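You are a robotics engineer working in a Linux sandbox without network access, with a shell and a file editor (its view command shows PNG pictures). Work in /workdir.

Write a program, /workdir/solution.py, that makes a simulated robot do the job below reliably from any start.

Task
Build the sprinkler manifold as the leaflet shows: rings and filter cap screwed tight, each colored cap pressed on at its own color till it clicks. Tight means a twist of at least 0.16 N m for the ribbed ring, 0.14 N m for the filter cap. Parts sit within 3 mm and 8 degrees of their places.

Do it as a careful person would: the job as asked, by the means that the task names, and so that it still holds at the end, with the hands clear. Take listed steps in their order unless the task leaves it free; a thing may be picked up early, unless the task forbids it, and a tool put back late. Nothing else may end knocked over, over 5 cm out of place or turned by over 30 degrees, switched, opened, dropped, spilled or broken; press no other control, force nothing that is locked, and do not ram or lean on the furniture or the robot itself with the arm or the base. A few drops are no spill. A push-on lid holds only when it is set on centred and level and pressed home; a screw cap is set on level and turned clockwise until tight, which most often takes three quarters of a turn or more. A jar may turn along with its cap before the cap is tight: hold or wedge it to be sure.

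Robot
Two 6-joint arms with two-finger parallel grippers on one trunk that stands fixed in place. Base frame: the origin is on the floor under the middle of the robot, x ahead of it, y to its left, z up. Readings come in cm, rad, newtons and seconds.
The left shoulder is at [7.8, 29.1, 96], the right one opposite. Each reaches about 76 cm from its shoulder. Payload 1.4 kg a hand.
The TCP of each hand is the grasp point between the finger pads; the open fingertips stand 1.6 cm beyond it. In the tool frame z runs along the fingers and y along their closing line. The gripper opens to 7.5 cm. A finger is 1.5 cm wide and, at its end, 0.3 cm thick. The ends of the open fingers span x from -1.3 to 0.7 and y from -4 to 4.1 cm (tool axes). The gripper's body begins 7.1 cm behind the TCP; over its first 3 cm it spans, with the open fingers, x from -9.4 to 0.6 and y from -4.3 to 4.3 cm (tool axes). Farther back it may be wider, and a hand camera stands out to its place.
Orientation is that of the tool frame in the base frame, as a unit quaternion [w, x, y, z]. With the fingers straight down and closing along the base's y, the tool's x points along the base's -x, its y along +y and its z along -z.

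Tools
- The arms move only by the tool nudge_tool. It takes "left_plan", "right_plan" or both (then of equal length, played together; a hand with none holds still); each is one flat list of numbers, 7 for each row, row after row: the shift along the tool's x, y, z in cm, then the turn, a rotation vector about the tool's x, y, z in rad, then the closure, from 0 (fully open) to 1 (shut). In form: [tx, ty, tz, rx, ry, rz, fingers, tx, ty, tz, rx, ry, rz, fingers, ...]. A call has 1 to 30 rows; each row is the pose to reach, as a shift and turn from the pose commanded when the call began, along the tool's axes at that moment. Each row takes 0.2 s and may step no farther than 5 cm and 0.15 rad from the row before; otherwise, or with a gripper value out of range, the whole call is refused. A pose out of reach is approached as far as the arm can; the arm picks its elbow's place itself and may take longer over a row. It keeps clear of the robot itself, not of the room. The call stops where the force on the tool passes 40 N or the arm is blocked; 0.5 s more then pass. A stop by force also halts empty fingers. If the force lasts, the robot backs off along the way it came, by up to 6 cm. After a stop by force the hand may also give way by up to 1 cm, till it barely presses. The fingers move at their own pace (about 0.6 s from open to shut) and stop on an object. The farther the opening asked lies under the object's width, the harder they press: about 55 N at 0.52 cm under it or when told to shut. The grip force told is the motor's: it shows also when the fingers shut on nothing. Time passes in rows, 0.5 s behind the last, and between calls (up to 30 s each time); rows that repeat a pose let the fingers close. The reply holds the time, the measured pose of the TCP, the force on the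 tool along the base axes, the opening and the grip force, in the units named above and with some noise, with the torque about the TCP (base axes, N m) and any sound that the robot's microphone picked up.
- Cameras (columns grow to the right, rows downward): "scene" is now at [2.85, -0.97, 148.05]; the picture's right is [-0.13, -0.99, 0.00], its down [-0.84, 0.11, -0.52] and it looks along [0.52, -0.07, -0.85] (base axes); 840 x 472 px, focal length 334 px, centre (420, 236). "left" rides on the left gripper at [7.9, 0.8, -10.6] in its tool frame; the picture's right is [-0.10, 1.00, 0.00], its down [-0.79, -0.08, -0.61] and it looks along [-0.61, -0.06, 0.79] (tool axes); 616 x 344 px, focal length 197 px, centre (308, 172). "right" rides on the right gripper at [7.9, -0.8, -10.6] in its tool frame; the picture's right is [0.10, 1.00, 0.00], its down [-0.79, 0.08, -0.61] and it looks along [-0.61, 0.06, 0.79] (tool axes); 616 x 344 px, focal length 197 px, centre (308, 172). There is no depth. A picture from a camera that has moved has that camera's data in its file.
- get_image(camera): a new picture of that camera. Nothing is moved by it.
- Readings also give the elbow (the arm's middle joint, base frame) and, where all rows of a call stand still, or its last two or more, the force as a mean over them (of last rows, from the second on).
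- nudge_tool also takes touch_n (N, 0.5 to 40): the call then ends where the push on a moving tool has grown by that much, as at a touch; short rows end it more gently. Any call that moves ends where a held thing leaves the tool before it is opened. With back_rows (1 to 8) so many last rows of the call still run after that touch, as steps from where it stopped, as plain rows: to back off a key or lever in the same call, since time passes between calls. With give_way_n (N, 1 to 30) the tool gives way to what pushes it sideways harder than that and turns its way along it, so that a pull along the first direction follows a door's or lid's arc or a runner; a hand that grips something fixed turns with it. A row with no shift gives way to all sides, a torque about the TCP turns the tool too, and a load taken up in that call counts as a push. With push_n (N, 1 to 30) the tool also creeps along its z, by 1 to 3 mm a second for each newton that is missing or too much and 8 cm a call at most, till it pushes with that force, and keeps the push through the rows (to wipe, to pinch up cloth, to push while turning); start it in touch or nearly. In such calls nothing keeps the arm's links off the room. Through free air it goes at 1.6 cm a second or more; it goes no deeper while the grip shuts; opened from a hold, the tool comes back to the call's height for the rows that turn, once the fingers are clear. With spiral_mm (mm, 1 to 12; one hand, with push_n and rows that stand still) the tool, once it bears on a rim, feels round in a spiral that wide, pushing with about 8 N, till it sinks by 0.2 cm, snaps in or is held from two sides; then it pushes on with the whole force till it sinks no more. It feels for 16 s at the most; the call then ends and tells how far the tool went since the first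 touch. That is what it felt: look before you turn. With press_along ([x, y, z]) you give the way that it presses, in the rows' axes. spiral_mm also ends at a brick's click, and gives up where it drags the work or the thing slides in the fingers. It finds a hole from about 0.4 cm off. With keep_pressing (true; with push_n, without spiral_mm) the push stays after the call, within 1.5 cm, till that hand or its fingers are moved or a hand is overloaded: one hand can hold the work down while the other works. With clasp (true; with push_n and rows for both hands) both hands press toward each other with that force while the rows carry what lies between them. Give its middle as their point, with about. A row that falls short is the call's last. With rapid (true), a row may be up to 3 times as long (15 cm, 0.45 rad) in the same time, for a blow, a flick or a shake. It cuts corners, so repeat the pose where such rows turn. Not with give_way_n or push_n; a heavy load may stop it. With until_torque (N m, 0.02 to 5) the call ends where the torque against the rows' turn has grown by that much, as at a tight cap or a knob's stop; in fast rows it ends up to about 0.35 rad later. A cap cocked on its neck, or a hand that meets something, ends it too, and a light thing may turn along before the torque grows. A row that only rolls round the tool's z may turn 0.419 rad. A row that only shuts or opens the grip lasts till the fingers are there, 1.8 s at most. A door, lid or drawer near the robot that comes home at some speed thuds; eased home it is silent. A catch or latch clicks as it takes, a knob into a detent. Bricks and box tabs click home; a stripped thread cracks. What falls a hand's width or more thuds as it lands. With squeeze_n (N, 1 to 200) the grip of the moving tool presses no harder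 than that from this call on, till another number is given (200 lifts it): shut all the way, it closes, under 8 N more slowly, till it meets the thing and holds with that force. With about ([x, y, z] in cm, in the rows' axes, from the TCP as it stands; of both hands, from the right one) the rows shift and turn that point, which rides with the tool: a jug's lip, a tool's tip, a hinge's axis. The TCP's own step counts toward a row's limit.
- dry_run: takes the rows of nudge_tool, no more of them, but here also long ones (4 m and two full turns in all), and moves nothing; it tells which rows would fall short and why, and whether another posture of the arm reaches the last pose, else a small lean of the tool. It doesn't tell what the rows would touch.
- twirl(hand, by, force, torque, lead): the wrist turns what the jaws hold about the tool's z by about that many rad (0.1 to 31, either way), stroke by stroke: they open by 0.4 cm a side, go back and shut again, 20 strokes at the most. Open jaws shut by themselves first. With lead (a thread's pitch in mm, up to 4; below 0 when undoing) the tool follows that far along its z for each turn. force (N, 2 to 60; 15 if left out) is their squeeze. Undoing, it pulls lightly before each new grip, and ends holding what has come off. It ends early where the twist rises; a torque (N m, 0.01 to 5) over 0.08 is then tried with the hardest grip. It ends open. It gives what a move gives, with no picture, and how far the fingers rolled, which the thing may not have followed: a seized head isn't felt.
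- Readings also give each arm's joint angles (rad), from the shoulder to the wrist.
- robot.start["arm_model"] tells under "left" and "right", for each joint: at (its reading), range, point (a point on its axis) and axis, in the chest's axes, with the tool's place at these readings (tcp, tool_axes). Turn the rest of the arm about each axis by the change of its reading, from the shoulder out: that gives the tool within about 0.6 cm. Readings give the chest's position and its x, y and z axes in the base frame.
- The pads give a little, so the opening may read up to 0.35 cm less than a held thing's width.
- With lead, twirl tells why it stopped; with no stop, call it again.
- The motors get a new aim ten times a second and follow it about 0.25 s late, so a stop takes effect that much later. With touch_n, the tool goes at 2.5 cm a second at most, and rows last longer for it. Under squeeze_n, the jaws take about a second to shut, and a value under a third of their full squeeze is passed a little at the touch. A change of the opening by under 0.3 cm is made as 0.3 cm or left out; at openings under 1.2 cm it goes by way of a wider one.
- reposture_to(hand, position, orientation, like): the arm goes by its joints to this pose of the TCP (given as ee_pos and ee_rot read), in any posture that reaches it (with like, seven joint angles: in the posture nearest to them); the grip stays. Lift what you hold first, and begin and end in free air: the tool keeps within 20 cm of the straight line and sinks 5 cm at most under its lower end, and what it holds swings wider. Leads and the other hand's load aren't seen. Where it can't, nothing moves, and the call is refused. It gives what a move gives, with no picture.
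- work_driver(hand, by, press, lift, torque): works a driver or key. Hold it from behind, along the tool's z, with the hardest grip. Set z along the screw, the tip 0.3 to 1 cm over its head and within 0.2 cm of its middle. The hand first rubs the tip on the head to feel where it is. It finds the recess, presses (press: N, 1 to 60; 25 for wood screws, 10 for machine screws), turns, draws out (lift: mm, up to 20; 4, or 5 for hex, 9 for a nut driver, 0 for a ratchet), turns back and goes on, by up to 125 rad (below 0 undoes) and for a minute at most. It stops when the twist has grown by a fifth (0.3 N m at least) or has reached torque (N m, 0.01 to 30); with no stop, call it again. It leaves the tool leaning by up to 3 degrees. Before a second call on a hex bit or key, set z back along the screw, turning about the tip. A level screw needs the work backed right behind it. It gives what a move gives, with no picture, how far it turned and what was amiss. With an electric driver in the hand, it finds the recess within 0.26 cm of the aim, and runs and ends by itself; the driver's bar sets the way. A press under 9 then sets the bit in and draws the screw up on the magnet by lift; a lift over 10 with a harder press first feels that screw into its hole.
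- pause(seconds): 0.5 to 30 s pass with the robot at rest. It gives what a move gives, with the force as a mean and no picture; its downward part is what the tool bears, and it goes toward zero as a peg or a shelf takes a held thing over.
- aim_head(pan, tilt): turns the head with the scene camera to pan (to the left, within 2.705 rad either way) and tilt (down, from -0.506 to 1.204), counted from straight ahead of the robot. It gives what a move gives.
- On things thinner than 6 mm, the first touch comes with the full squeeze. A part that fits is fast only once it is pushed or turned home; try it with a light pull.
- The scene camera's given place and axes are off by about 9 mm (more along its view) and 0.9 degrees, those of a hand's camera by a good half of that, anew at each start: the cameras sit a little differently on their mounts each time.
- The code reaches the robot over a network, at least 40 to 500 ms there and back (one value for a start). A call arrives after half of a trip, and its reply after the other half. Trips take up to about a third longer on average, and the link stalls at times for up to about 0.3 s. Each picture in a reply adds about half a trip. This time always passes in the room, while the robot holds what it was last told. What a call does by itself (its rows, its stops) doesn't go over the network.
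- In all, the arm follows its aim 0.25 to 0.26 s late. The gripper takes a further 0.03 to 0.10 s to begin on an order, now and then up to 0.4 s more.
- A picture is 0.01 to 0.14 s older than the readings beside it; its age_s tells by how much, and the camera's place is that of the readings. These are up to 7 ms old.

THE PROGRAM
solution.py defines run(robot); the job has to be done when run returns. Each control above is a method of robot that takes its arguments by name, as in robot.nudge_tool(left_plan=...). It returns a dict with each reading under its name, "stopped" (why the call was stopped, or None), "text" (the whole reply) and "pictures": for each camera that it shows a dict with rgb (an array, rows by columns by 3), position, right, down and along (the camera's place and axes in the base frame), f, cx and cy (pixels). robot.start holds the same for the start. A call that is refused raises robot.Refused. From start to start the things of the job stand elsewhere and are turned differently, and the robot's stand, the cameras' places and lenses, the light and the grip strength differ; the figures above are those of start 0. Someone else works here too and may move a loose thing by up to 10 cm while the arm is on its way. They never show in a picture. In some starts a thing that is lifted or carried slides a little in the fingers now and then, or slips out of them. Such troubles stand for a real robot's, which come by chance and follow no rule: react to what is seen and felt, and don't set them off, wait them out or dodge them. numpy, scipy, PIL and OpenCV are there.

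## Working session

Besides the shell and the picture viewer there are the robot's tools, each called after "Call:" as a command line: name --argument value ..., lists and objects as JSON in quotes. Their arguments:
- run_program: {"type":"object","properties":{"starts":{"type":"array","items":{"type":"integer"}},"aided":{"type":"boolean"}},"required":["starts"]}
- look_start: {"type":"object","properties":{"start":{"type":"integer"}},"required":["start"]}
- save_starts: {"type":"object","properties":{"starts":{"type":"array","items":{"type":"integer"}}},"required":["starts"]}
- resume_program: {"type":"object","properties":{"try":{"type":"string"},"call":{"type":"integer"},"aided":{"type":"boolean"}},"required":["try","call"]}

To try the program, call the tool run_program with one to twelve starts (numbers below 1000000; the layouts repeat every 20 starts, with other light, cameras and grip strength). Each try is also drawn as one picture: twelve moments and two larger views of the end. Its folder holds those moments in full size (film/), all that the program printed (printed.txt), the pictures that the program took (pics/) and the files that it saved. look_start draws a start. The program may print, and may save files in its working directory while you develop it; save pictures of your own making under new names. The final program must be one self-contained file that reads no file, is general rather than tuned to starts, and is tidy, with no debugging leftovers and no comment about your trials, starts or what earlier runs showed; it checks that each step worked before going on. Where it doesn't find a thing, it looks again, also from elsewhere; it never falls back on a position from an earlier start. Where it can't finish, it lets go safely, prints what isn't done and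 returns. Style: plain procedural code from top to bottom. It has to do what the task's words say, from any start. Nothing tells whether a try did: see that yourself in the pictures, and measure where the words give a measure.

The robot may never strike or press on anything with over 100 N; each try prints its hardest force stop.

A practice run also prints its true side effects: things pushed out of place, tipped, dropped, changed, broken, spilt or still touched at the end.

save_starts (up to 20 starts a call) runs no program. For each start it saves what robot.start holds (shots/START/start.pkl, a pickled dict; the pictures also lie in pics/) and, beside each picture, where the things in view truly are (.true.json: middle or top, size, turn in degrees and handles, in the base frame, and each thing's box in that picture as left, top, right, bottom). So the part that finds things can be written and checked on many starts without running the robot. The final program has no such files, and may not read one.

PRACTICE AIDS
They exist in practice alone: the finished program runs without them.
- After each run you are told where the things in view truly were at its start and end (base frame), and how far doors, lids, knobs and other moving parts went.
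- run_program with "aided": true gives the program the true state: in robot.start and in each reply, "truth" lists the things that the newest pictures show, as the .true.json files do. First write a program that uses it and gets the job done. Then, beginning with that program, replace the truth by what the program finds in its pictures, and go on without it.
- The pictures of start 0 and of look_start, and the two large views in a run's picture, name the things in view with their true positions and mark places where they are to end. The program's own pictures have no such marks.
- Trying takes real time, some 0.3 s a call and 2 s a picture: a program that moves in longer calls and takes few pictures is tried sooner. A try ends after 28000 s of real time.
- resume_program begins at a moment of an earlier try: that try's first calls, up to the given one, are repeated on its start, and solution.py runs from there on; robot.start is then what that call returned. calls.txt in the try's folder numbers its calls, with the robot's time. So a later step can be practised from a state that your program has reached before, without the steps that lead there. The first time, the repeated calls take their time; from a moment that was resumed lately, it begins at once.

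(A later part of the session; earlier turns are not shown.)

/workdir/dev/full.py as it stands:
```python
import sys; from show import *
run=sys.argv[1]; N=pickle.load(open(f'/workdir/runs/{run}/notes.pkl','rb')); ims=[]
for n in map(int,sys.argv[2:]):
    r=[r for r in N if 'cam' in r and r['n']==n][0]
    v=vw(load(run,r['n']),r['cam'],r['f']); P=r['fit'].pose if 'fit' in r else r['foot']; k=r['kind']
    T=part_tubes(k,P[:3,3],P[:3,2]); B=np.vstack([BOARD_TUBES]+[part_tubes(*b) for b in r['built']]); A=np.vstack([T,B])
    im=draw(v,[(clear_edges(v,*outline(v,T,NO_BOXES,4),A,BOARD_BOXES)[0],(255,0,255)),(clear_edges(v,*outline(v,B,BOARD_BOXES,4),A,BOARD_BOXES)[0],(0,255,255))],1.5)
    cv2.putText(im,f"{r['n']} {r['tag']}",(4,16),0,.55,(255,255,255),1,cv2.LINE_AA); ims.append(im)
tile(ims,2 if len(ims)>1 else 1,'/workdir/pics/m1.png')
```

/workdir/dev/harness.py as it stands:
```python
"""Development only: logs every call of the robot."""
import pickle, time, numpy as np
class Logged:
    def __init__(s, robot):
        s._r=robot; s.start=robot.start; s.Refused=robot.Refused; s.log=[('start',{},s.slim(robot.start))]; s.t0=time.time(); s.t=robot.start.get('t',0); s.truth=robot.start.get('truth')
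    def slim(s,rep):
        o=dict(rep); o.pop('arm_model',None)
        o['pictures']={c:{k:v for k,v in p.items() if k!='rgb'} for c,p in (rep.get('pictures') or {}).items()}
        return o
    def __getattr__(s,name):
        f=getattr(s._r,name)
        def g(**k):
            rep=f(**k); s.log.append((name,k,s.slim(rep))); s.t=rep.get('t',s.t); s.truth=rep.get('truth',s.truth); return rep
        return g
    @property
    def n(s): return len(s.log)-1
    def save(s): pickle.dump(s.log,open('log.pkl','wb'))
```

```bash
cd /workdir; cat src/60_main.py exp/full.py; cat build.py dev/ed.py
```

```text
# ---------------------------------------------------------------- getting to know the place

def begin(robot):
    head = make_view(robot.start["pictures"]["scene"])
    given = pose_of(head.C, head.R)
    find_board(head)
    board = given @ inv(pose_of(head.C, head.R))
    room = inv(pose_of(board[:3, 3], spin(UP, turn_of(board[:3, :3])[2])))
    arms = {name: make_arm(name, robot.start, room) for name in SIDES}
    job = SimpleNamespace(robot=robot, arms=arms, head=pose_of(head.C, head.R), built=[], loose=[], walls=[], misses=[], sounds=[])
    job.room, job.note, job.say, job.event = room, *[lambda *a, **k: None] * 3
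    return job


def head_view(job):
    for arm in job.arms.values():
        park(job, arm)
    view = make_view(job.robot.get_image(camera="scene")["pictures"]["scene"])
    view.C, view.R = job.head[:3, 3], job.head[:3, :3]
    fit_camera(view, board_tubes(job), np.zeros(3), spread(1.0, 0.01), (3, 2, 2))
    return view


def learn_arm(job, arm):
    """Looks at the board from several sides to learn how the arm and its camera truly stand."""
    target, mounts = np.array([0, 4.0 * SIDES[arm.name], 3]), []
    for back, height, tilt, yaw, opening in ((14, 22, 0.3, 0, 7.5), (16, 19, 0.5, 0.45, 5), (16, 19, 0.5, -0.45, 3),
                                             (3, 16, 0.15, 0, 6), (24, 15, 0.65, 0, 4), (0, 17, 0.6, 0.1, 2)):
        pose = facing(arm, target * [1, 1, 0] + height * UP, tilt, yaw)
        pose[:3, 3] -= back * unit(-pose[:3, 0] * [1, 1, 0])
        arm.closure = 1 - opening / FULL_OPENING
        travel(job, arm, drawn_in(arm, drawn_in(arm, pose)))
        picture = take_picture(job, arm)
        mounts.append(fit_mount(arm, picture))
        best = sorted(mounts, key=lambda m: -m[1].count)[:4]
        arm.mount = moved(arm.given_mount, np.median([motion_between(arm.given_mount, m[0]) for m in best], axis=0))
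        sight_board(job, arm, placed_view(arm, picture))
    job.say("learned", arm.name, len(arm.sightings), np.degrees(arm.errors[6:12]).round(1), [m[1].count for m in mounts])


def take_over(job, arm):
    """Clears the way for this arm, and lets it learn its errors if it is new to the work."""
    for other in job.arms.values():
        if other is not arm:
            park(job, other)
    if len(arm.sightings) < 3:
        learn_arm(job, arm)


def is_bare(bare, places):
    cells = np.rint((places[..., :2] - [TABLE_X[0], TABLE_Y[0]]) / CELL).astype(int)
    return bare[cells[..., 0].clip(0, len(TABLE_X) - 1), cells[..., 1].clip(0, len(TABLE_Y) - 1)]


def survey(job):
    """Brings the bare cells of the table and the list of loose parts up to date by a picture of the head; gives that."""
    view, tubes = head_view(job), board_tubes(job)
    _, wood, job.bare = survey_table(table_mask(view, tubes))
    surroundings = cv2.morphologyEx(np.uint8(~wood_like(view.rgb, wood)), cv2.MORPH_OPEN, np.ones((33, 33)))
    table = SimpleNamespace(**{**vars(view), "hidden": cv2.dilate(surroundings, np.ones((5, 5)))})
    front = TABLE_X[np.argmax(job.bare.mean(1) > 0.5)]
    found = [match for match in detect(table, tubes) if front + 0.5 < match.at[0] < 34 and abs(match.at[1]) < 64]
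    job.loose = found + [part for part in job.loose if is_bare(job.bare, part.at + rim(0, UP, 0.5 * RADIUS[part.kind])).mean() < 0.7
                         and all(np.linalg.norm(part.at - match.at) > 2 for match in found)]
    job.say("stock", [(p.kind, *p.at[:2].round().astype(int).tolist()) for p in job.loose])
    return view


def leaflet_wall(job):
    """The leaflet as a row of leaning posts, on the line behind the board at which the bare table ends."""
    x, y, slope = grid(np.arange(12, 34, 0.5), np.arange(-20, 21), np.arange(-0.3, 0.31, 0.04)).T[:, :, None]
    along = np.arange(-21, 22, 1.5)
    lines = np.stack([x + slope * along, y + along], -1)
    scores = is_bare(job.bare, lines - [1.2, 0]).mean(1) - is_bare(job.bare, lines).mean(1)
    return [tube((x + 1, y, 0), unit(UP + 0.5 * X_AXIS), 30, 1.2, 0, WHITE) for x, y in lines[scores.argmax()]]


def zone_names(view):
    """The colours of the labels in front of the valves."""
    labels = [grid([-9.3, -8.1], y + np.arange(-2.7, 2.8, 0.3), [PLATE_TOP]) for y in VALVE_Y]
    seen = tones(np.median(sample(view.rgb, project(view, labels)), axis=1))
    return min(permutations(ZONE_COLOURS), key=lambda names: np.linalg.norm(seen - tones(np.array([ZONE_COLOURS[n] for n in names]))))


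def leaflet_steps(zones):
    """Each part with how it is fitted, the place of its foot, the height at which it goes in, and that which clears all."""
    def step(kind, fit, x, y, seat, entry, clear=None):
        return SimpleNamespace(kind=kind, fit=fit, at=np.array([x, y, seat]), entry=entry, clear=clear or entry)

    steps = [step("screen", put_in, CUP_X, FILTER_Y, 2.3, 6.14)]
    steps += [step("diaphragm", put_in, CUP_X, y, CUP_FLOOR, CUP_TOP) for y in VALVE_Y]
    steps += [step("spring", put_in, CUP_X, y, CUP_FLOOR + 0.3, CUP_FLOOR + 1.6) for y in VALVE_Y]
    steps += [step("bonnet", put_in, CUP_X, y, CUP_TOP - 0.46, CUP_TOP, CUP_FLOOR + 1.9) for y in VALVE_Y]
    steps += [step("filter cap", screw_on, CUP_X, FILTER_Y, 5.3, 6.0, 8.0)]
    steps += [step("ring", screw_on, CUP_X, y, 5.45, 6.1, 8.2) for y in VALVE_Y]
    steps += [step("coil", put_in, STEM_X, y, STEM_FOOT, STEM_TOP) for y in VALVE_Y]
    steps += [step(name + " cap", press_on, STEM_X, y, 7.85, STEM_TOP) for name, y in zip(zones, VALVE_Y)]
    return steps


# ---------------------------------------------------------------- fetching a part

def misses_at(job, part):
    return sum(np.linalg.norm(part.at - miss) < 2 for miss in job.misses)


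def candidates(job, kind):
    """The plainest loose parts of this kind, as many as there can be, but for those that close looks have not borne out."""
    parts = [part for part in job.loose if part.kind == kind and misses_at(job, part) < 4]
    return parts[:COUNTS[kind] - sum(part.kind == kind for part in job.built)]


def search(job, kind):
    """Looks for a part with the head, and then with the hands from place to place over the table."""
    survey(job)
    for spot in np.array([(14, -10, 0), (14, 10, 0), (-16, -10, 0), (-16, 10, 0), (-12, -32, 0), (10, -32, 0), (-12, 32, 0),
                          (10, 32, 0), (-2, 50, 0), (-2, -50, 0)]):
        if candidates(job, kind):
            break
        arm = min(job.arms.values(), key=lambda arm: distance_from(arm, spot))
        take_over(job, arm)
        arm.closure = 0.0
        travel(job, arm, drawn_in(arm, facing(arm, spot + [-4, 0, 16], 0.0)))
        for match in detect(look_at_board(job, arm), board_tubes(job), spot, 17):
            if match.kind == kind:
                job.say("sought", kind, match.at, match.share)
                job.loose = [match] + [part for part in job.loose if np.linalg.norm(part.at - match.at) > 2]
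    return candidates(job, kind)


def free_spots(job, giver, taker, spare):
    """Bare places on the table, those nearest to both arms and farthest from other things first."""
    spots = grid(TABLE_X[::6], TABLE_Y[::6], [0])
    room = np.minimum(cv2.distanceTransform(np.uint8(job.bare), cv2.DIST_L2, 5)[::6, ::6].ravel() * CELL, room_at(job, spots, spare))
    cost = np.maximum(distance_from(giver, spots) - 55, 0) / 2 + np.abs(distance_from(taker, spots) - 42) / 2 - 3 * np.minimum(room, 6)
    return [spots[k] for k in np.argsort(cost)[:40:4] if room[k] > 2.8]


def grip_merit(job, arm, part):
    return grip_merits(job, arm, part)[1].max()


def ease_at(job, arm, step):
    return merits(arm, grip_poses(arm, step.kind, step.at), 2 * GRIPS[step.kind][1] + 0.6, obstacles(job)).max()


def recover(job, arm):
    """After a failed move: stands what the hand still holds on the table, and looks where all things are now."""
    job.say("recover", arm.opening, arm.held and holds(arm))
    if arm.held and arm.opening > 0.5:
        move(job, arm, raised(here(arm), 1))
        set_down(job, arm, free_spots(job, arm, arm, None)[0])
    arm.held = None
    survey(job)


def take(job, arm, part, grip):
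    take_over(job, arm)
    job.say("take", part.kind, arm.name, part.at, round(np.arccos(min(1, -grip[2, 2])), 2))
    if pick(job, arm, part, grip):
        return True
    job.misses.append(part.at)
    recover(job, arm)
    return False


def rake_nearer(job, parts):
    """Rakes one of these parts nearer; tells whether there was a way to."""
    plans = [(*plan_rake(job, arm, part), arm, part) for part in parts for arm in job.arms.values()
             if 62 < distance_from(arm, part.at) < 82]
    merit, pose, pull, arm, part = max(plans, key=lambda plan: plan[0], default=[-np.inf] * 5)
    if merit > -np.inf:
        job.say("plan rake", merit, arm.name, part.at, pull)
        take_over(job, arm)
        if not rake(job, arm, part, pose, pull):
            job.misses.append(part.at)
        survey(job)
    return merit > -np.inf


def bring_nearer(job, parts, taker):
    """Moves one of these parts to where the taker can grip it well."""
    merit, arm, part = max(((grip_merit(job, arm, part), arm, part) for part in parts for arm in job.arms.values()),
                           key=lambda option: option[0])
    if merit < 0.75 + 0.2 * misses_at(job, part) and min(distance_from(a, part.at) for a in job.arms.values()) > 62 and rake_nearer(job, parts):
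        return
    options = [(*choose_grip(job, arm, part, spot), spot) for spot in free_spots(job, arm, taker, part)[:4]]
    grip, merit, spot = max(options, key=lambda option: option[1], default=(None, -np.inf, None))
    job.say("stage", part.kind, spot, merit)
    if merit == -np.inf:
        job.misses.append(part.at)
    elif take(job, arm, part, grip) and not set_down(job, arm, spot):
        recover(job, arm)


def fetch(job, step):
    """Gets a part for this step into a hand, in a grip that suits its place; gives that arm, or None."""
    ease = {name: ease_at(job, arm, step) for name, arm in job.arms.items()}
    taker, moves = job.arms[max(ease, key=ease.get)], 0
    for _ in range(10):
        parts = candidates(job, step.kind) or search(job, step.kind)
        if not parts:
            break
        options = [(*choose_grip(job, arm, part, step.at), arm, part) for part in parts for arm in job.arms.values()
                   if ease[arm.name] > ease[taker.name] - 0.2]
        grip, merit, arm, part = max(options, key=lambda option: option[1])
        if merit < 2 * ease[taker.name] - (0.3 if step.kind == "spring" else 0.5) - 0.3 * moves:
            bring_nearer(job, parts, taker)
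            moves += 1
        elif take(job, arm, part, grip):
            return arm
    return None


def clear_behind(job, steps):
    """Brings forward the parts to which the growing manifold would bar the way."""
    for k, step in {step.kind: (k, step) for k, step in enumerate(steps)}.values():
        later = SimpleNamespace(**{**vars(job), "built": steps[:k]})
        for part in candidates(job, step.kind):
            now, then = (max(grip_merit(state, arm, part) for arm in job.arms.values()) for state in (job, later))
            if then < min(now - 0.15, 0.9):
                bring_nearer(job, [part], max(job.arms.values(), key=lambda arm: ease_at(job, arm, step)))


# ---------------------------------------------------------------- the job

def likeness(job, view, kind, foot):
    """Where a part at this place would change the picture, the share that looks more like it than like the place without it."""
    pixels = project(view, foot + HEIGHT[kind] / 2 * UP) + grid(*[np.arange(-45, 46, 1.5)] * 2)
    pixels, tubes = pixels[in_sight(view, pixels)], board_tubes(job)
    bare, full = (tones(cast(view.C, rays(view, pixels), t, BOARD_BOXES)[1]) for t in (tubes, np.vstack([tubes, part_tubes(kind, foot)])))
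    seen, change = tones(sample(view.rgb, pixels[None])[0]), np.linalg.norm(full - bare, axis=1)
    seen -= np.median((seen - bare)[change == 0], axis=0)
    return (np.linalg.norm(seen - full, axis=1) < np.linalg.norm(seen - bare, axis=1))[change > 0.7].mean()


def in_place(job, arm, step):
    """Tells whether a new picture shows the part in its place, and if so enters it as built."""
    for _ in range(2):
        view = look_at_board(job, arm)
        fit = fit_part(job, view, step.kind, pose_of(step.at), spread((0.2, 0.2, 0.03), 0.002), (3, 2, 2))
        job.note("placed", arm, view, step.kind, fit)
        job.say("likeness", round(likeness(job, view, step.kind, step.at), 2))
        if likeness(job, view, step.kind, step.at) > 0.55:
            job.built.append(SimpleNamespace(kind=step.kind, at=fit.pose[:3, 3] if step.kind == "diaphragm" else step.at))
            return True
        move(job, arm, drawn_in(arm, raised(aimed(arm), 3)))
    return False


def do_step(job, step):
    for part in job.built:
        if step.kind == "spring" and part.kind == "diaphragm" and np.linalg.norm(part.at - step.at) < 1:
            step.at[:2] = part.at[:2]
    for _ in range(4):
        arm = fetch(job, step)
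        if arm is None:
            break
        if step.fit(job, arm, step) and in_place(job, arm, step):
            return True
        recover(job, arm)
    return False


def run(robot):
    job = begin(robot)
    steps = leaflet_steps(zone_names(survey(job)))
    job.walls = leaflet_wall(job)
    clear_behind(job, steps)
    while steps and do_step(job, steps[0]):
        steps.pop(0)
    for arm in job.arms.values():
        park(job, arm)
    print("Not done: " + ", ".join(step.kind for step in steps) if steps else "The manifold is built.")
import sys; sys.path.insert(0,'/workdir/dev')
from devrun import Dev
CK=None
def run(robot):
    dev=Dev(robot,globals()); job=dev.start(CK)
    try:
        if not CK:
            job.steps = leaflet_steps(zone_names(survey(job)))
            job.walls = leaflet_wall(job); dev.say([s.kind for s in job.steps[-3:]],np.round(job.walls[0][:2]),np.round(job.walls[-1][:2]))
            clear_behind(job, job.steps)
        steps=job.steps
        while steps:
            dev.check(20-len(steps))
            if not do_step(job, steps[0]): break
            steps.pop(0)
        v=head_view(job); dev.say('end',len(steps))
        print("Not done: " + ", ".join(step.kind for step in steps) if steps else "The manifold is built.")
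    finally: dev.end()
"""python3 build.py [extra.py]: joins src/*.py (and a development tail) into solution.py"""
import sys,glob
s=''.join(open(f).read() for f in sorted(glob.glob('/workdir/src/*.py')))
open('/workdir/dev/prog.py','w').write(s)
for f in sys.argv[1:]: s+='\n\n'+open(f).read()
open('/workdir/solution.py','w').write(s.rstrip()+'\n')
def sub(p,a,b,n=1):
    p='/workdir/src/'+p; s=open(p).read(); assert s.count(a)>=1,(p,a); open(p,'w').write(s.replace(a,b) if n==0 else s.replace(a,b,n))
def between(p,a,b,new):
    p='/workdir/src/'+p; s=open(p).read(); i=s.index(a); j=s.index(b,i+1) if b else len(s); open(p,'w').write(s[:i]+new+s[j:])
A,H,M,S,P,V,G='30_arm.py','50_handle.py','60_main.py','40_space.py','25_parts.py','20_vision.py','10_model.py'
```

```bash
cd /workdir; cat dev/devrun.py; for f in summ calls shownotes full crops head; do echo "--- $f"; cat dev/$f.py; done | cut -c1-260; ls runs | tail -12; du -sh runs
```

```text
"""Development only: notes, checkpoints."""
import sys,pickle,time,os,numpy as np
from harness import Logged
np.set_printoptions(precision=2,suppress=True,linewidth=200)
class Dev:
    def __init__(s,robot,G):
        s.robot=Logged(robot); s.G=G; s.notes=[]; s.base=0; s.cpu0=time.process_time()
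    def start(s,ck=None):
        G=s.G
        if ck:
            job,s.base=pickle.load(open(f'/workdir/runs/{ck}.pkl','rb')); job.robot=s.robot
        else: job=G['begin'](s.robot)
        job.note=s.note; job.say=s.say; job.event=s.event; s.job=job
        for st in getattr(job,'steps',[]): st.fit=G[st.fit]
        return job
    def event(s,rep,short):
        h=' '.join(l for l in rep['text'].split('head pan')[-1].split('\n')[1:] if not l.startswith('stops so far'))[:200]
        if short or h or (rep['stopped'] and 'torque grew' not in rep['stopped']): s.say('!!',short and 'short',rep['stopped'],repr(h))
    def say(s,*a): 
        with open('notes.txt','a') as f: print(s.base+s.robot.n,*a,file=f)
    def note(s,tag,arm,view=None,kind=None,fit=None,at=None):
        G=s.G; d=dict(tag=tag,n=s.robot.n,arm=arm.name,tool=G['here'](arm),opening=arm.opening,mount=arm.mount,kind=kind,force=arm.force,built=[(b.kind,b.at) for b in s.job.built]); o=[tag]
        if arm.held: d['foot']=G['held_foot'](arm); d['kind']=arm.held.kind
        if view is not None: d.update(cam=G['pose_of'](view.C,view.R),f=view.f,n=max(i for i,l in enumerate(s.robot.log) if l[0]=='get_image'))
        if fit is not None: d['fit']=fit; o+=[kind,fit.pose[:3,3],'d',fit.motion[:3],np.degrees(fit.motion[3:]).round(1),fit.count,round(fit.share,2)]
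        elif arm.held: o+=[d['foot'][:3,3]-(0 if at is None else at*[1,1,0]),'F',arm.force.round(0),'tilt',round(float(np.arccos(min(1,-d['tool'][2,2]))),2)]
        T=s.robot.truth; T=T['things'] if isinstance(T,dict) else T
        if T and view is not None and d['kind']:
            p=fit.pose if fit is not None else d['foot']; c=[(G['placed'](s.job.room,np.array(t['centre'])),t) for t in T if d['kind'].split()[0] in t['name'].split() and (d['kind']=='filter cap')==(t['name']=='filter cap')]
            if c:
                q,t=min(c,key=lambda x:np.linalg.norm(x[0][:2]-p[:2,3])); d['truth']=t; o+=['T',t['centre'][:2],round(t['foot_top_z'][0]-74,1),t['tilt']]
        s.notes.append(d); s.say(*o)
    def check(s,name):
        job=s.job; r,n=job.robot,job.note; job.robot=job.note=job.say=job.event=None
        for st in getattr(job,'steps',[]): st.fit=st.fit.__name__
        pickle.dump((job,s.base+s.robot.n),open(f'ck_{name}.pkl','wb')); job.robot,job.note,job.say=r,n,s.say; s.say('== checkpoint',name,'t',s.robot.t); s.save(); job.event=s.event
        for st in getattr(job,'steps',[]): st.fit=s.G[st.fit]
    def save(s): s.robot.save(); pickle.dump(s.notes,open('notes.pkl','wb'))
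    def end(s): s.save(); print('wall',round(time.time()-s.robot.t0),'cpu',round(time.process_time()-s.cpu0),'t',s.robot.t)
--- summ
import sys,re
for run in sys.argv[1:]:
    print('##',run); o=[]; t0=0
    L=open(f'/workdir/runs/{run}/notes.txt').read().splitlines()
    def flush():
        if o: print('  ',' '.join(o)); o.clear()
    last=None;cnt=0
    for l in L:
        w=l.split()
        if len(w)<2: continue
        if w[1]=='==': (flush() if int(w[3] if w[3].isdigit() else 0) in (0,4,7,10,14,17) else 0); o.append(f'|{w[3]}@{w[0]}')
        elif w[1]=='take': o.append('T'+w[2][:3]+w[3 if w[3] in('left','right') else 4][0].upper()+w[-1])
        elif w[1]=='seen': o.append('.') if not o or not o[-1].startswith('.') else o.__setitem__(-1,o[-1]+'.')
        elif w[1]=='recover': o.append('REC')
        elif w[1]=='renew' and w[2]=='False': o.append('NORENEW')
        elif w[1]=='sought': o.append('SOUGHT')
        elif w[1]=='down': o.append('down')
        elif w[1]=='plan': o.append('RAKE')
        elif w[1]=='learned': o.append('L'+w[2][0]+w[3])
        elif w[1]=='stroke': o.append('s'+w[2]) if not o[-1].startswith('s') else o.__setitem__(-1,'s'+w[2]+'/'+w[6])
        elif w[1]=='!!' and 'torque grew' not in l:
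            k='!short' if 'short' in l else '@' if 'it sank and' in l else '' if 'snap' in l and 'None' in l else '!'+l.split('hand):')[-1][:50]
            if o and o[-1].rstrip('+')==k: o[-1]+='+'*(len(o[-1])<len(k)+5)
            else: o.append(k)
        elif w[1]=='placed': o.append('P'+l.split(']')[3].split('T')[0].split()[-1])
        elif w[1]=='likeness' and float(w[2])<.7: o.append('LIKE'+w[2])
        elif w[1]=='end': o.append(l)
    flush()
--- calls
import sys; from show import *
run,a,b=sys.argv[1],int(sys.argv[2]),int(sys.argv[3]); h=sys.argv[4] if len(sys.argv)>4 else 'right'
log=pickle.load(open(f'/workdir/runs/{run}/log.pkl','rb')); prev=None
for i,(name,k,r) in enumerate(log):
    if name=='get_image':
        if a<=i<=b: print(i,'image')
        continue
    P=read_pose(r,h)
    if a<=i<=b and prev is not None:
        pl=np.reshape(k.get(h+'_plan',np.zeros(7)),(-1,7)); txt=r['text'].split('head pan')[-1].split('\n',1)[-1] if '\n' in r['text'].split('head pan')[-1] else ''
        print(i,len(pl),'cmd',(prev[:3,:3]@pl[-1,:3]*10).round(1),'got',((P-prev)[:3,3]*10).round(1),'rot',np.degrees(motion_between(prev,P)[3:]).round(1),'F',r[h+'_ft_force'],'M',r[h+'_moment'],r[h+'_opening'],{x:y for x,y in k.items() if 'plan' not in x} or 
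    prev=P
--- shownotes
import sys; from show import *
def show(run,sel,out='/workdir/pics/m1.png',cols=4,half=(55,45),sc=3.6,model=True):
    N=pickle.load(open(f'/workdir/runs/{run}/notes.pkl','rb')); ims=[]
    for r in N:
        if 'cam' in r and sel(r):
            v=vw(load(run,r['n']),r['cam'],r['f']); P=r['fit'].pose if 'fit' in r else r['foot']; k=r['kind']
            T=part_tubes(k,P[:3,3],P[:3,2]); B=np.vstack([BOARD_TUBES]+[part_tubes(*b) for b in r['built']]); A=np.vstack([T,B]); c=project(v,P[:3,3]+P[:3,2]*HEIGHT[k]/2).round().astype(int)
            e=lambda X:clear_edges(v,*outline(v,X,NO_BOXES,4),A,BOARD_BOXES)[0]
            im=draw(v,[(e(T),(255,0,255)),(e(B),(0,255,255))] if model else None,sc,(c[0]-half[0],c[1]-half[1],c[0]+half[0],c[1]+half[1]),gamma=.6)
            cv2.putText(im,f"{r['n']} {r['tag']}",(4,16),0,.55,(255,255,255),1,cv2.LINE_AA); ims.append(im)
    tile(ims,cols,out); return N
if __name__=='__main__': show(sys.argv[1],eval('lambda r:'+sys.argv[2]),model=len(sys.argv)<4)
--- full
import sys; from show import *
run=sys.argv[1]; N=pickle.load(open(f'/workdir/runs/{run}/notes.pkl','rb')); ims=[]
for n in map(int,sys.argv[2:]):
    r=[r for r in N if 'cam' in r and r['n']==n][0]
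    v=vw(load(run,r['n']),r['cam'],r['f']); P=r['fit'].pose if 'fit' in r else r['foot']; k=r['kind']
    T=part_tubes(k,P[:3,3],P[:3,2]); B=np.vstack([BOARD_TUBES]+[part_tubes(*b) for b in r['built']]); A=np.vstack([T,B])
    im=draw(v,[(clear_edges(v,*outline(v,T,NO_BOXES,4),A,BOARD_BOXES)[0],(255,0,255)),(clear_edges(v,*outline(v,B,BOARD_BOXES,4),A,BOARD_BOXES)[0],(0,255,255))],1.5)
    cv2.putText(im,f"{r['n']} {r['tag']}",(4,16),0,.55,(255,255,255),1,cv2.LINE_AA); ims.append(im)
tile(ims,2 if len(ims)>1 else 1,'/workdir/pics/m1.png')
--- crops
import sys; from show import *
run=sys.argv[1]; ims=[]
for n in map(int,sys.argv[2:]):
    im=load(run,n); v=vw(im,np.eye(4),200); o=draw(v,None,3,(308-75,172-85,308+75,172+55),gamma=.6); cv2.putText(o,str(n),(4,16),0,.55,(255,255,255),1,cv2.LINE_AA); ims.append(o)
tile(ims,4,'/workdir/pics/m2.png')
--- head
import sys; from show import *
ims=[]
for a in sys.argv[1:]:
    run,n=a.split(':'); im=load(run,int(n))[...,::-1]; im=cv2.resize(im,None,fx=1.1,fy=1.1,interpolation=cv2.INTER_CUBIC); cv2.putText(im,a,(4,16),0,.55,(255,255,255),1,cv2.LINE_AA); ims.append(im)
tile(ims,min(2,len(ims)),'/workdir/pics/m1.png')
026_start17
026_start3
026_start6
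026_start9
027_start1
027_start11
027_start13
027_start2
027_start4
027_start5
027_start7
027_start8
1.9G	runs
```

View /workdir/start0/pics/000_scene.png

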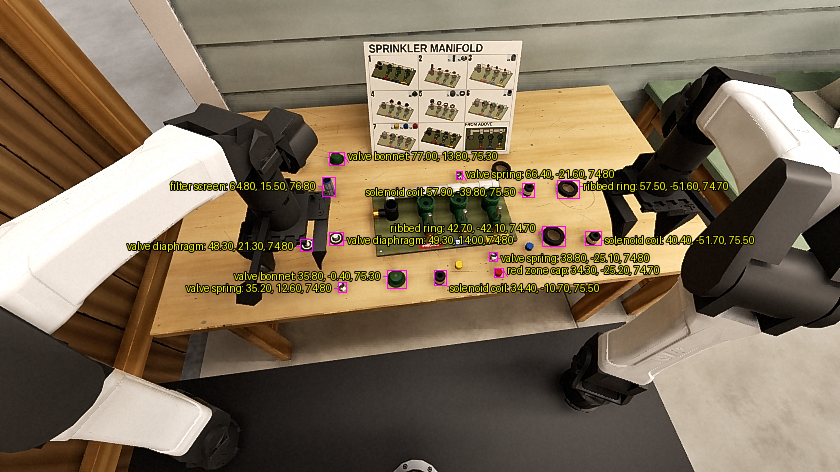

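```bash
cd /workdir/dev; python3 summ.py 027_start1 027_start2 027_start8 | cut -c1-400; grep -n -A9 "take bonnet left" ../runs/027_start1/notes.txt | cut -c1-170 | head -60
```

```text
## 027_start1
   |0@5 Lr6 TscrR0.45 . ! the held thing left the tool; the commanded pose  P0.93 |1@52 TdiaR0.25 . P0.88 |2@80 Ll6 TdiaL0.05 down TdiaR0.2 . P0.81 |3@144 TdiaL0.6 down TdiaR0.2 . P0.85
   |4@211 TsprR0.25 . P0.73 |5@245 TsprR0.7 . P0.51 |6@280 TsprR0.75 down TsprR0.2 .. P0.69
   |7@346 TbonR0.25 . P0.85 |8@378 TbonR0.55 . P0.93 |9@406 TbonL0.0 REC TbonL0.1 down TbonR0.2 . P0.84
   |10@465 RAKE TfilL0.95 s13.7/0.58 P0.93 |11@549 TrinR0.25 s13.6/0.52 P0.84 |12@618 TrinR0.3 s13.6/0.57 P0.78 |13@679 TrinR0.35 s13.8/0.53 P0.83
   |14@742 TcoiR0.15 . P0.95 |15@773 TcoiR0.1 . P0.93 |16@803 TcoiR0.7 down TcoiR0.05 .. P0.86
   |17@874 TredR0.15 .  P0.97 |18@910 TbluR0.15 REC down TbluR0.1 .  P0.95 |19@973 TyelR0.1 .  P1.0 1013 end 0
## 027_start2
   |0@5 Ll6 TscrL0.75 . P0.81 |1@53 Lr6 TdiaR0.55 . P0.89 |2@96 TdiaL0.25 down TdiaR0.4 . P0.89 |3@149 TdiaL0.7 down TdiaR0.35 . P0.92
   |4@202 TsprR0.65 . P0.81 |5@245 TsprL0.0 down TsprR0.4 . P0.87 |6@303 TsprR0.9 down TsprR0.35 ... REC down TsprR0.35 ... REC down TsprR0.35 @ . P0.85 LIKE0.69
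   |7@490 TbonL0.7 . P0.89 |8@528 TbonL0.0 REC TbonL0.0 REC TbonL0.0 REC TbonL0.0 REC TbonL0.15 down TbonR0.45 . P0.88 |9@643 ! the force on the tool passed its limit at 40 N (t !short SOUGHT SOUGHT 678 end 11
## 027_start8
   |0@5 Ll6 TscrL0.4 . P0.75 |1@54 Lr6 TdiaR0.1 . P0.57 |2@107 TdiaL0.0 down TdiaR0.1 REC TdiaR0.4 . P0.65 |3@177 TdiaL0.7 down TdiaR0.1 . P0.6
   |4@237 TsprR0.15 . P0.72 |5@267 TsprR0.1 @ . P0.77 |6@296 TsprR0.35 . P0.64
   |7@330 TbonR0.4 . P0.91 |8@361 TbonL0.0 REC TbonR0.65 . P0.94 |9@407 TbonR0.65 down TbonR0.1 . P0.71
   |10@454 TfilL0.45 s13.5/0.57 P0.66 |11@522 TrinR0.15 s14.0/0.37 P0.7 |12@604 TrinR0.1 s4.8/0.52 P0.15 LIKE0.06 P0.08 LIKE0.02 REC TrinR0.1 s13.2/0.6 P0.68 |13@710 737 end 7
140:407 take bonnet left [-7.04 42.52  0.  ] 0.0
141-409 table bonnet [-7.02 42.54  0.01] d [0.02 0.01 0.01] [-0. -0.  0.] 109 0.91 T [45.5, 23.2] 0.0 0
142-411 table bonnet [-7.   42.56  0.  ] d [0.02 0.02 0.  ] [ 0. -0.  0.] 1 0.01 T [51.1, 29.2] 0.0 0
143-411 recover 4.7 None
144-413 stock [('red cap', -15, -19), ('yellow cap', -14, -12), ('bonnet', -1, 48), ('blue cap', -19, -11), ('ring', 6, -23), ('ring', -6, -23), ('ring', 2, -32), ('coil'
145-413 stage bonnet [-17.   21.5   0. ] 2.9000000000000004
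146:413 take bonnet left [-1.41 48.37  0.  ] 0.1
147-415 table bonnet [-1.6  48.84  0.01] d [ 0.15 -0.15  0.01] [-0. -0. -0.] 84 0.67 T [51.1, 29.2] 0.0 0
148-419 table bonnet [-1.52 49.    0.01] d [0.09 0.16 0.01] [-0. -0.  0.] 70 0.56 T [51.1, 29.2] 0.0 0
149-421 table bonnet [-1.54 48.98  0.  ] d [-0.02 -0.01  0.  ] [-0. -0.  0.] 62 0.47 T [51.1, 29.2] 0.0 0
150-424 held bonnet [-2.01 49.03  2.16] d [-0.41  0.03  0.42] [ 0.  -0.1 -0. ] 98 0.96 T [51.0, 29.2] 1.7 0
151-426 held bonnet [-16.92  21.62   1.68] d [-0.    0.    0.01] [ 0.  -0.1  0. ] 98 0.96 T [35.8, 2.0] 1.5 0
152-430 down [-16.97  21.56   0.12] F [-2.  2.  4.] tilt 0.09
153-433 take bonnet right [-16.97  21.56   0.  ] 0.2
154-435 table bonnet [-16.54  21.41   0.01] d [-0.08 -0.08  0.01] [ 0. -0.  0.] 121 0.99 T [35.8, 2.0] 0.0 0
155-438 table bonnet [-16.58  21.32   0.  ] d [-0.04 -0.09  0.  ] [-0. -0. -0.] 133 0.97 T [35.8, 2.0] 0.0 0
```

```bash
cd /workdir/dev; grep -n -A7 "take bonnet left" ../runs/027_start2/notes.txt | cut -c1-170 | sed -n 1,60p;  grep -n -A7 "take bonnet left" ../runs/027_start8/notes.txt | cut -c1-170
```

```text
161:492 take bonnet left [-10.29  50.69   0.  ] 0.7
162-494 table bonnet [-10.06  51.39   0.01] d [ 0.06 -0.03  0.01] [0. 0. 0.] 120 0.79 T [47.3, 41.6] 0.0 0
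163-499 table bonnet [-10.16  51.42   0.01] d [-0.1   0.03  0.01] [ 0. -0. -0.] 163 0.84 T [47.3, 41.6] 0.0 0
164-504 table bonnet [-10.25  51.41   0.01] d [-0.08 -0.    0.01] [ 0. -0. -0.] 169 0.82 T [47.3, 41.6] 0.0 0
165-507 held bonnet [-10.26  51.27   1.9 ] d [ 0.08  0.03 -0.01] [ 0.6 -1.2  0. ] 133 0.9 T [47.1, 41.5] 1.8 0
166-509 held bonnet [1.25 4.   8.28] d [ 0.06 -0.06 -0.04] [ 0.4  0.4 -0. ] 116 0.82 T [58.6, -5.3] 8.2 2
167-518 above [-0.16 -0.03  6.28] F [ 1. -1.  0.] tilt 0.68
168-525 seen [ 0.17 -0.15  5.64] F [ 0. -0.  6.] tilt 0.68 T [59.0, -5.1] 5.6 1
--
173:528 take bonnet left [-12.43  39.38   0.  ] 0.0
174-530 table bonnet [-12.55  39.62   0.01] d [0.13 0.03 0.01] [ 0. -0.  0.] 127 0.98 T [44.9, 30.2] 0.0 0
175-533 table bonnet [-12.5   39.78   0.01] d [0.05 0.15 0.01] [ 0. -0.  0.] 78 0.61 T [44.9, 30.2] 0.0 0
176-538 table bonnet [-12.53  39.74   0.  ] d [-0.02 -0.04  0.  ] [0. 0. 0.] 63 0.45 T [44.9, 30.2] 0.0 0
177-541 recover 5.87 None
178-543 stock [('yellow cap', -18, -4), ('red cap', -14, -17), ('blue cap', -19, -12), ('filter cap', 1, 33), ('bonnet', -12, 39), ('bonnet', -1, 45), ('ring', 8, -27), (
179-543 stage bonnet [-17.  11.   0.] 2.979635789199421
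180:543 take bonnet left [-12.43  39.38   0.  ] 0.0
181-545 table bonnet [-12.56  39.59   0.01] d [ 0.12 -0.    0.01] [ 0. -0. -0.] 125 0.96 T [44.9, 30.2] 0.0 0
182-548 table bonnet [-12.61  39.65   0.01] d [-0.05  0.05  0.01] [-0.  0. -0.] 71 0.55 T [44.9, 30.2] 0.0 0
183-553 table bonnet [-12.63  39.65   0.01] d [-0.02  0.    0.01] [ 0. -0. -0.] 67 0.48 T [44.9, 30.2] 0.0 0
184-556 recover 5.87 None
185-558 stock [('yellow cap', -18, -4), ('red cap', -14, -17), ('blue cap', -19, -12), ('filter cap', 1, 33), ('bonnet', -12, 39), ('bonnet', -1, 45), ('ring', 8, -27), (
186-558 stage bonnet [-17.  11.   0.] 2.9796357966500016
187:558 take bonnet left [-12.43  39.38   0.  ] 0.0
188-560 table bonnet [-12.52  39.55   0.01] d [-0.01 -0.03  0.01] [-0. -0.  0.] 130 1.0 T [45.0, 30.2] 0.0 0
189-564 table bonnet [-12.47  39.67   0.01] d [0.05 0.12 0.01] [ 0. -0.  0.] 76 0.6 T [45.0, 30.2] 0.0 0
190-567 table bonnet [-12.54  39.58   0.  ] d [-0.07 -0.08  0.  ] [0. 0. 0.] 61 0.46 T [45.0, 30.2] 0.0 0
191-571 table bonnet [-12.49  39.64   0.01] d [0.05 0.05 0.01] [ 0. -0.  0.] 54 0.41 T [45.0, 30.2] 0.0 0
192-574 recover 5.86 None
193-576 stock [('yellow cap', -18, -4), ('red cap', -14, -17), ('blue cap', -19, -12), ('filter cap', 1, 33), ('bonnet', -1, 45), ('bonnet', -12, 39), ('ring', 0, -28), (
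194-576 stage bonnet [-17.  11.   0.] 2.9796357966500016
195:576 take bonnet left [-12.43  39.49   0.  ] 0.0
196-578 table bonnet [-12.52  39.58   0.01] d [-0.01  0.    0.01] [ 0. -0.  0.] 125 0.97 T [45.0, 30.2] 0.0 0
197-583 table bonnet [-12.53  39.63   0.01] d [-0.01  0.04  0.01] [-0.  0. -0.] 76 0.6 T [45.0, 30.2] 0.0 0
198-588 table bonnet [-12.5   39.67   0.  ] d [0.03 0.04 0.  ] [ 0.  0. -0.] 62 0.45 T [45.0, 30.2] 0.0 0
199-591 recover 5.86 None
200-593 stock [('yellow cap', -18, -4), ('red cap', -14, -17), ('blue cap', -19, -12), ('filter cap', 1, 33), ('bonnet', -13, 39), ('bonnet', -1, 45), ('ring', 0, -28), (
201-593 stage bonnet [-17.   5.   0.] 2.834230966576153
202:593 take bonnet left [-1.01 44.91  0.  ] 0.15
203-595 table bonnet [-0.64 45.44 -0.01] d [ 0.06  0.08 -0.01] [0. 0. 0.] 121 0.99 T [56.6, 35.8] 0.0 0
204-600 table bonnet [-0.72 45.6  -0.02] d [-0.08  0.17 -0.02] [0. 0. 0.] 125 0.95 T [56.6, 35.8] 0.0 0
205-604 table bonnet [-0.81 45.64 -0.02] d [-0.09  0.04 -0.02] [ 0.  0. -0.] 111 0.8 T [56.6, 35.8] 0.0 0
206-607 held bonnet [-0.67 45.39  1.67] d [ 0.2   0.03 -0.26] [-0.1  0.9  0. ] 103 0.94 T [56.5, 35.7] 1.9 0
207-609 held bonnet [-17.13   4.8    1.49] d [ 0.01 -0.02 -0.02] [0.2 0.2 0. ] 105 0.95 T [40.5, -4.5] 1.6 1
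208-614 down [-17.33   4.91  -0.16] F [ 1. -1.  6.] tilt 0.16
209-617 take bonnet right [-17.33   4.91  -0.  ] 0.45
122:362 take bonnet left [-16.05  46.11   0.  ] 0.0
123-364 table bonnet [-16.5   46.54   0.01] d [ 0.06 -0.18  0.01] [ 0. -0. -0.] 90 0.71 T [31.3, 27.0] 0.0 0
124-368 table bonnet [-16.61  46.56   0.  ] d [-0.12  0.02  0.  ] [ 0.  0. -0.] 71 0.55 T [31.3, 27.0] 0.0 0
125-370 table bonnet [-16.55  46.54   0.  ] d [ 0.06 -0.02  0.  ] [-0.  0.  0.] 66 0.49 T [31.3, 27.0] 0.0 0
126-373 recover 6.02 None
127-375 stock [('red cap', -13, -15), ('bonnet', -16, 46), ('filter cap', 5, 37), ('yellow cap', -18, -10), ('bonnet', 16, 14), ('blue cap', -17, -21), ('ring', -3, -36),
128-375 take bonnet right [-16.05  46.11   0.  ] 0.65
129-378 table bonnet [-15.94  46.47   0.01] d [0.03 0.03 0.01] [ 0. -0. -0.] 113 0.84 T [31.3, 27.0] 0.0 0
```

```bash
cd /workdir/dev; python3 shownotes.py 027_start2 "r['tag']=='table' and 528<r['n']<606 and r['n'] not in (544,547,552,559,563,566)"; python3 calls.py 027_start2 528 542 left 100 | cut -c1-220
```

```text
528 image
529 16 cmd [-133.1  355.8  -39.3] got [-132.   357.1  -36.3] rot [11.2 38.  33.2] F [0.5, 0.2, 0.9] M [0.03, 0.01, -0.02] 4.8  
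530 image
531 7 cmd [  3.3   8.2 -44.3] got [  3.1   6.5 -45.7] rot [0.1 0.9 0. ] F [-2.2, 0.6, 0.2] M [0.01, -0.01, -0.01] 4.8  
532 3 cmd [1.1 0.8 0.1] got [2.7 1.2 0.4] rot [ 0.  -0.2  0. ] F [-2.6, -0.7, 1.2] M [0.01, -0.04, 0.08] 4.8  
533 image
534 5 cmd [  0.1   0.6 -22.3] got [ -1.5   0.9 -22.8] rot [0.1 0.2 0. ] F [0.0, -0.7, 0.8] M [0.0, -0.01, 0.03] 4.8  
535 3 cmd [1.1 0.4 0.2] got [ 2.3 -0.1  0.2] rot [-0.1 -0.1 -0. ] F [-2.9, -0.5, -0.4] M [-0.03, 0.02, -0.01] 4.8  
536 3 cmd [-0.8  0.2 -0. ] got [-0.4  0.1  0. ] rot [0. 0. 0.] F [1.0, 0.1, -0.4] M [0.07, 0.01, -0.03] 4.8  
537 3 cmd [-0.  0. -0.] got [0. 0. 0.] rot [0. 0. 0.] F [0.8, -0.2, 0.4] M [0.04, -0.04, 0.01] 4.8  
538 image
539 5 cmd [ 0.  0. -0.] got [-1.2 -0.3 -0.3] rot [0.1 0.1 0. ] F [-0.5, 0.5, -0.1] M [-0.01, -0.01, -0.03] 4.27 {'squeeze_n': 55} 
540 5 cmd [-1.8 -1.8 -0.8] got [-1.7 -0.7 -1. ] rot [-0.   0.1 -0. ] F [1.9, 0.0, -1.3] M [0.03, 0.01, -0.03] 5.87  
541 5 cmd [-2.1 -0.6 29.1] got [-2.1 -0.5 28. ] rot [-0.   0.1 -0. ] F [0.6, 0.2, -1.2] M [-0.01, -0.05, -0.02] 5.87  
542 16 cmd [-288.5  177.7  209. ] got [-286.   178.4  210. ] rot [-1.6  4.1 55.3] F [0.2, 0.7, -0.4] M [0.0, -0.01, -0.02] 5.87  
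```

View /workdir/pics/m1.png

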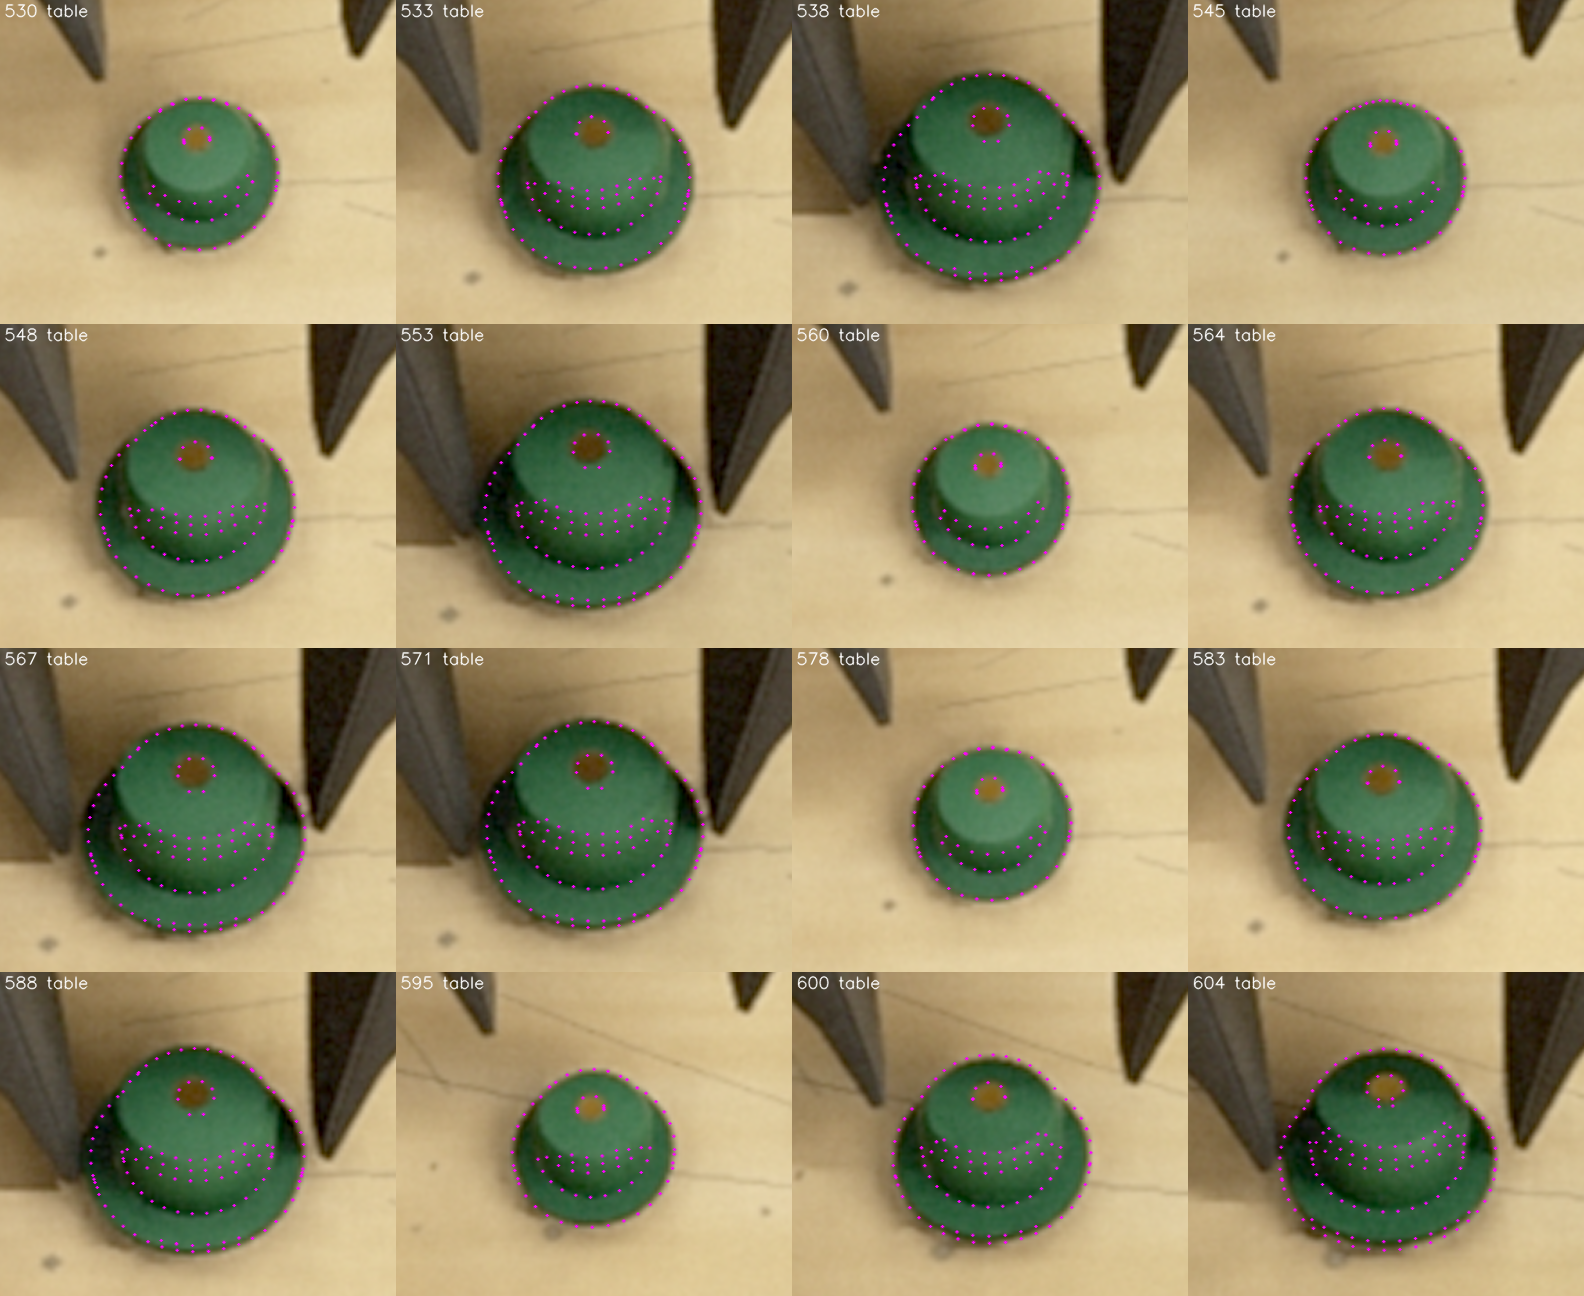

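```bash
cd /workdir/dev; python3 summ.py 027_start4 | cut -c1-400; awk '/checkpoint 6/,0' ../runs/027_start4/notes.txt | cut -c1-200 | head -50
```

```text
## 027_start4
   |0@5 Lr6 TscrR0.25 ... P0.93 |1@81 TdiaR0.2 . P0.69 |2@115 TdiaR0.35 @ . P0.65 |3@151 TdiaR0.65 . @ . P0.7
   |4@191 TsprR0.2 . @ . P0.68 |5@233 TsprR0.2 . P0.59 |6@267 TsprR0.85 REC TsprR0.85 REC TsprR0.85 REC TsprR0.85 REC SOUGHT TsprR0.3 REC SOUGHT 328 end 14
267 == checkpoint 6 t 406.6
267 stage spring [-18.5 -32.5   0. ] 2.1231944304685126
267 take spring right [15.73 21.78  0.  ] 0.85
269 recover 3.37 None
272 stock [('blue cap', -18, -21), ('yellow cap', -16, -6), ('red cap', -16, 2), ('filter cap', 11, 36), ('coil', 15, -21), ('bonnet', -12, 28), ('bonnet', 8, 46), ('coil', -13, -15), ('bonnet', -15, 
272 stage spring [-18.5 -32.5   0. ] 2.107380585174578
272 take spring right [15.73 21.78  0.  ] 0.85
275 recover 3.37 None
278 stock [('blue cap', -19, -21), ('yellow cap', -16, -6), ('red cap', -16, 2), ('filter cap', 11, 36), ('bonnet', -12, 28), ('coil', 15, -21), ('bonnet', 7, 46), ('coil', -13, -15), ('ring', -2, -32
278 take spring right [15.73 21.78  0.  ] 0.85
281 table spring [17.57 21.99 -0.  ] d [-0.26  0.01 -0.  ] [ 0.  0. -0.] 27 0.4 T [67.8, -7.3] 0.0 0
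283 table spring [17.43 21.79 -0.  ] d [-0.14 -0.2  -0.  ] [ 0.  0. -0.] 16 0.2 T [67.8, -7.3] 0.0 0
283 recover 3.37 None
286 stock [('blue cap', -19, -21), ('yellow cap', -16, -6), ('red cap', -16, 2), ('filter cap', 11, 36), ('bonnet', -12, 28), ('coil', 15, -21), ('bonnet', 8, 46), ('coil', -14, -15), ('ring', -2, -32
286 take spring right [15.73 21.78  0.  ] 0.85
289 recover 3.37 None
292 stock [('blue cap', -18, -21), ('yellow cap', -16, -6), ('red cap', -16, 2), ('filter cap', 11, 36), ('bonnet', -12, 28), ('coil', 15, -21), ('coil', -14, -15), ('bonnet', 8, 46), ('ring', -2, -32
293 stock [('blue cap', -19, -21), ('yellow cap', -16, -6), ('red cap', -16, 2), ('filter cap', 11, 36), ('bonnet', -12, 28), ('coil', 15, -21), ('bonnet', 8, 46), ('coil', -13, -15), ('bonnet', -15, 
303 sought spring [ -3.68 -32.94   0.  ] 0.560687
303 take spring right [ -3.68 -32.94   0.  ] 0.3
305 table spring [ -3.07 -33.09  -0.  ] d [ 0.01 -0.03 -0.  ] [-0.  0.  0.] 21 0.34 T [54.1, -25.1] 5.6 0
308 table spring [ -2.92 -33.17   0.  ] d [ 0.15 -0.08  0.  ] [ 0. -0.  0.] 22 0.3 T [54.1, -25.1] 5.6 0
310 table spring [ -2.92 -33.2   -0.  ] d [-0.   -0.03 -0.  ] [ 0. -0. -0.] 20 0.25 T [54.1, -25.1] 5.6 0
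313 recover 2.81 None
315 stock [('blue cap', -19, -21), ('yellow cap', -16, -6), ('red cap', -16, 2), ('filter cap', 11, 36), ('bonnet', -12, 28), ('coil', 15, -21), ('coil', -14, -15), ('bonnet', 8, 46), ('bonnet', -15, 
315 stage spring [-17.  35.   0.] -inf
315 stage spring [-17.  35.   0.] -inf
315 stage spring [-17.  35.   0.] -inf
316 stock [('blue cap', -18, -21), ('yellow cap', -16, -6), ('red cap', -16, 2), ('filter cap', 11, 36), ('coil', 15, -21), ('bonnet', -12, 28), ('bonnet', 8, 46), ('coil', -14, -15), ('bonnet', -15, 
326 sought spring [ -1.71 -29.32   0.  ] 0.46407318
326 stage spring [-17.  35.   0.] -inf
326 stage spring [-17.  35.   0.] -inf
328 end 14
```

```bash
cd /workdir/dev; python3 head.py 027_start4:272 027_start4:269 027_start4:275 027_start4:281 027_start4:283 027_start4:289; grep -h stock ../runs/027_start4/notes.txt | sed -n '1,2p;$p' | cut -c1-600
```

```text
5 stock [('yellow cap', -16, -6), ('red cap', -16, 2), ('blue cap', -18, -21), ('filter cap', 11, 36), ('bonnet', -12, 28), ('diaphragm', 2, 38), ('coil', 15, -21), ('bonnet', 8, 46), ('diaphragm', -13, 38), ('coil', -13, -15), ('screen', -16, 21), ('diaphragm', -5, 36), ('bonnet', -15, 10), ('ring', -2, -32), ('coil', 8, -42), ('ring', 7, -31), ('ring', -12, -26), ('spring', 16, 22), ('spring', -5, 25), ('spring', -8, -20)]
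272 stock [('blue cap', -18, -21), ('yellow cap', -16, -6), ('red cap', -16, 2), ('filter cap', 11, 36), ('coil', 15, -21), ('bonnet', -12, 28), ('bonnet', 8, 46), ('coil', -13, -15), ('bonnet', -15, 10), ('ring', -2, -32), ('coil', 8, -43), ('ring', 7, -31), ('ring', -12, -26), ('spring', 16, 22)]
316 stock [('blue cap', -18, -21), ('yellow cap', -16, -6), ('red cap', -16, 2), ('filter cap', 11, 36), ('coil', 15, -21), ('bonnet', -12, 28), ('bonnet', 8, 46), ('coil', -14, -15), ('bonnet', -15, 10), ('ring', -2, -32), ('ring', 7, -31), ('coil', 8, -43), ('ring', -12, -26), ('spring', 16, 22), ('spring', -3, -33)]
```

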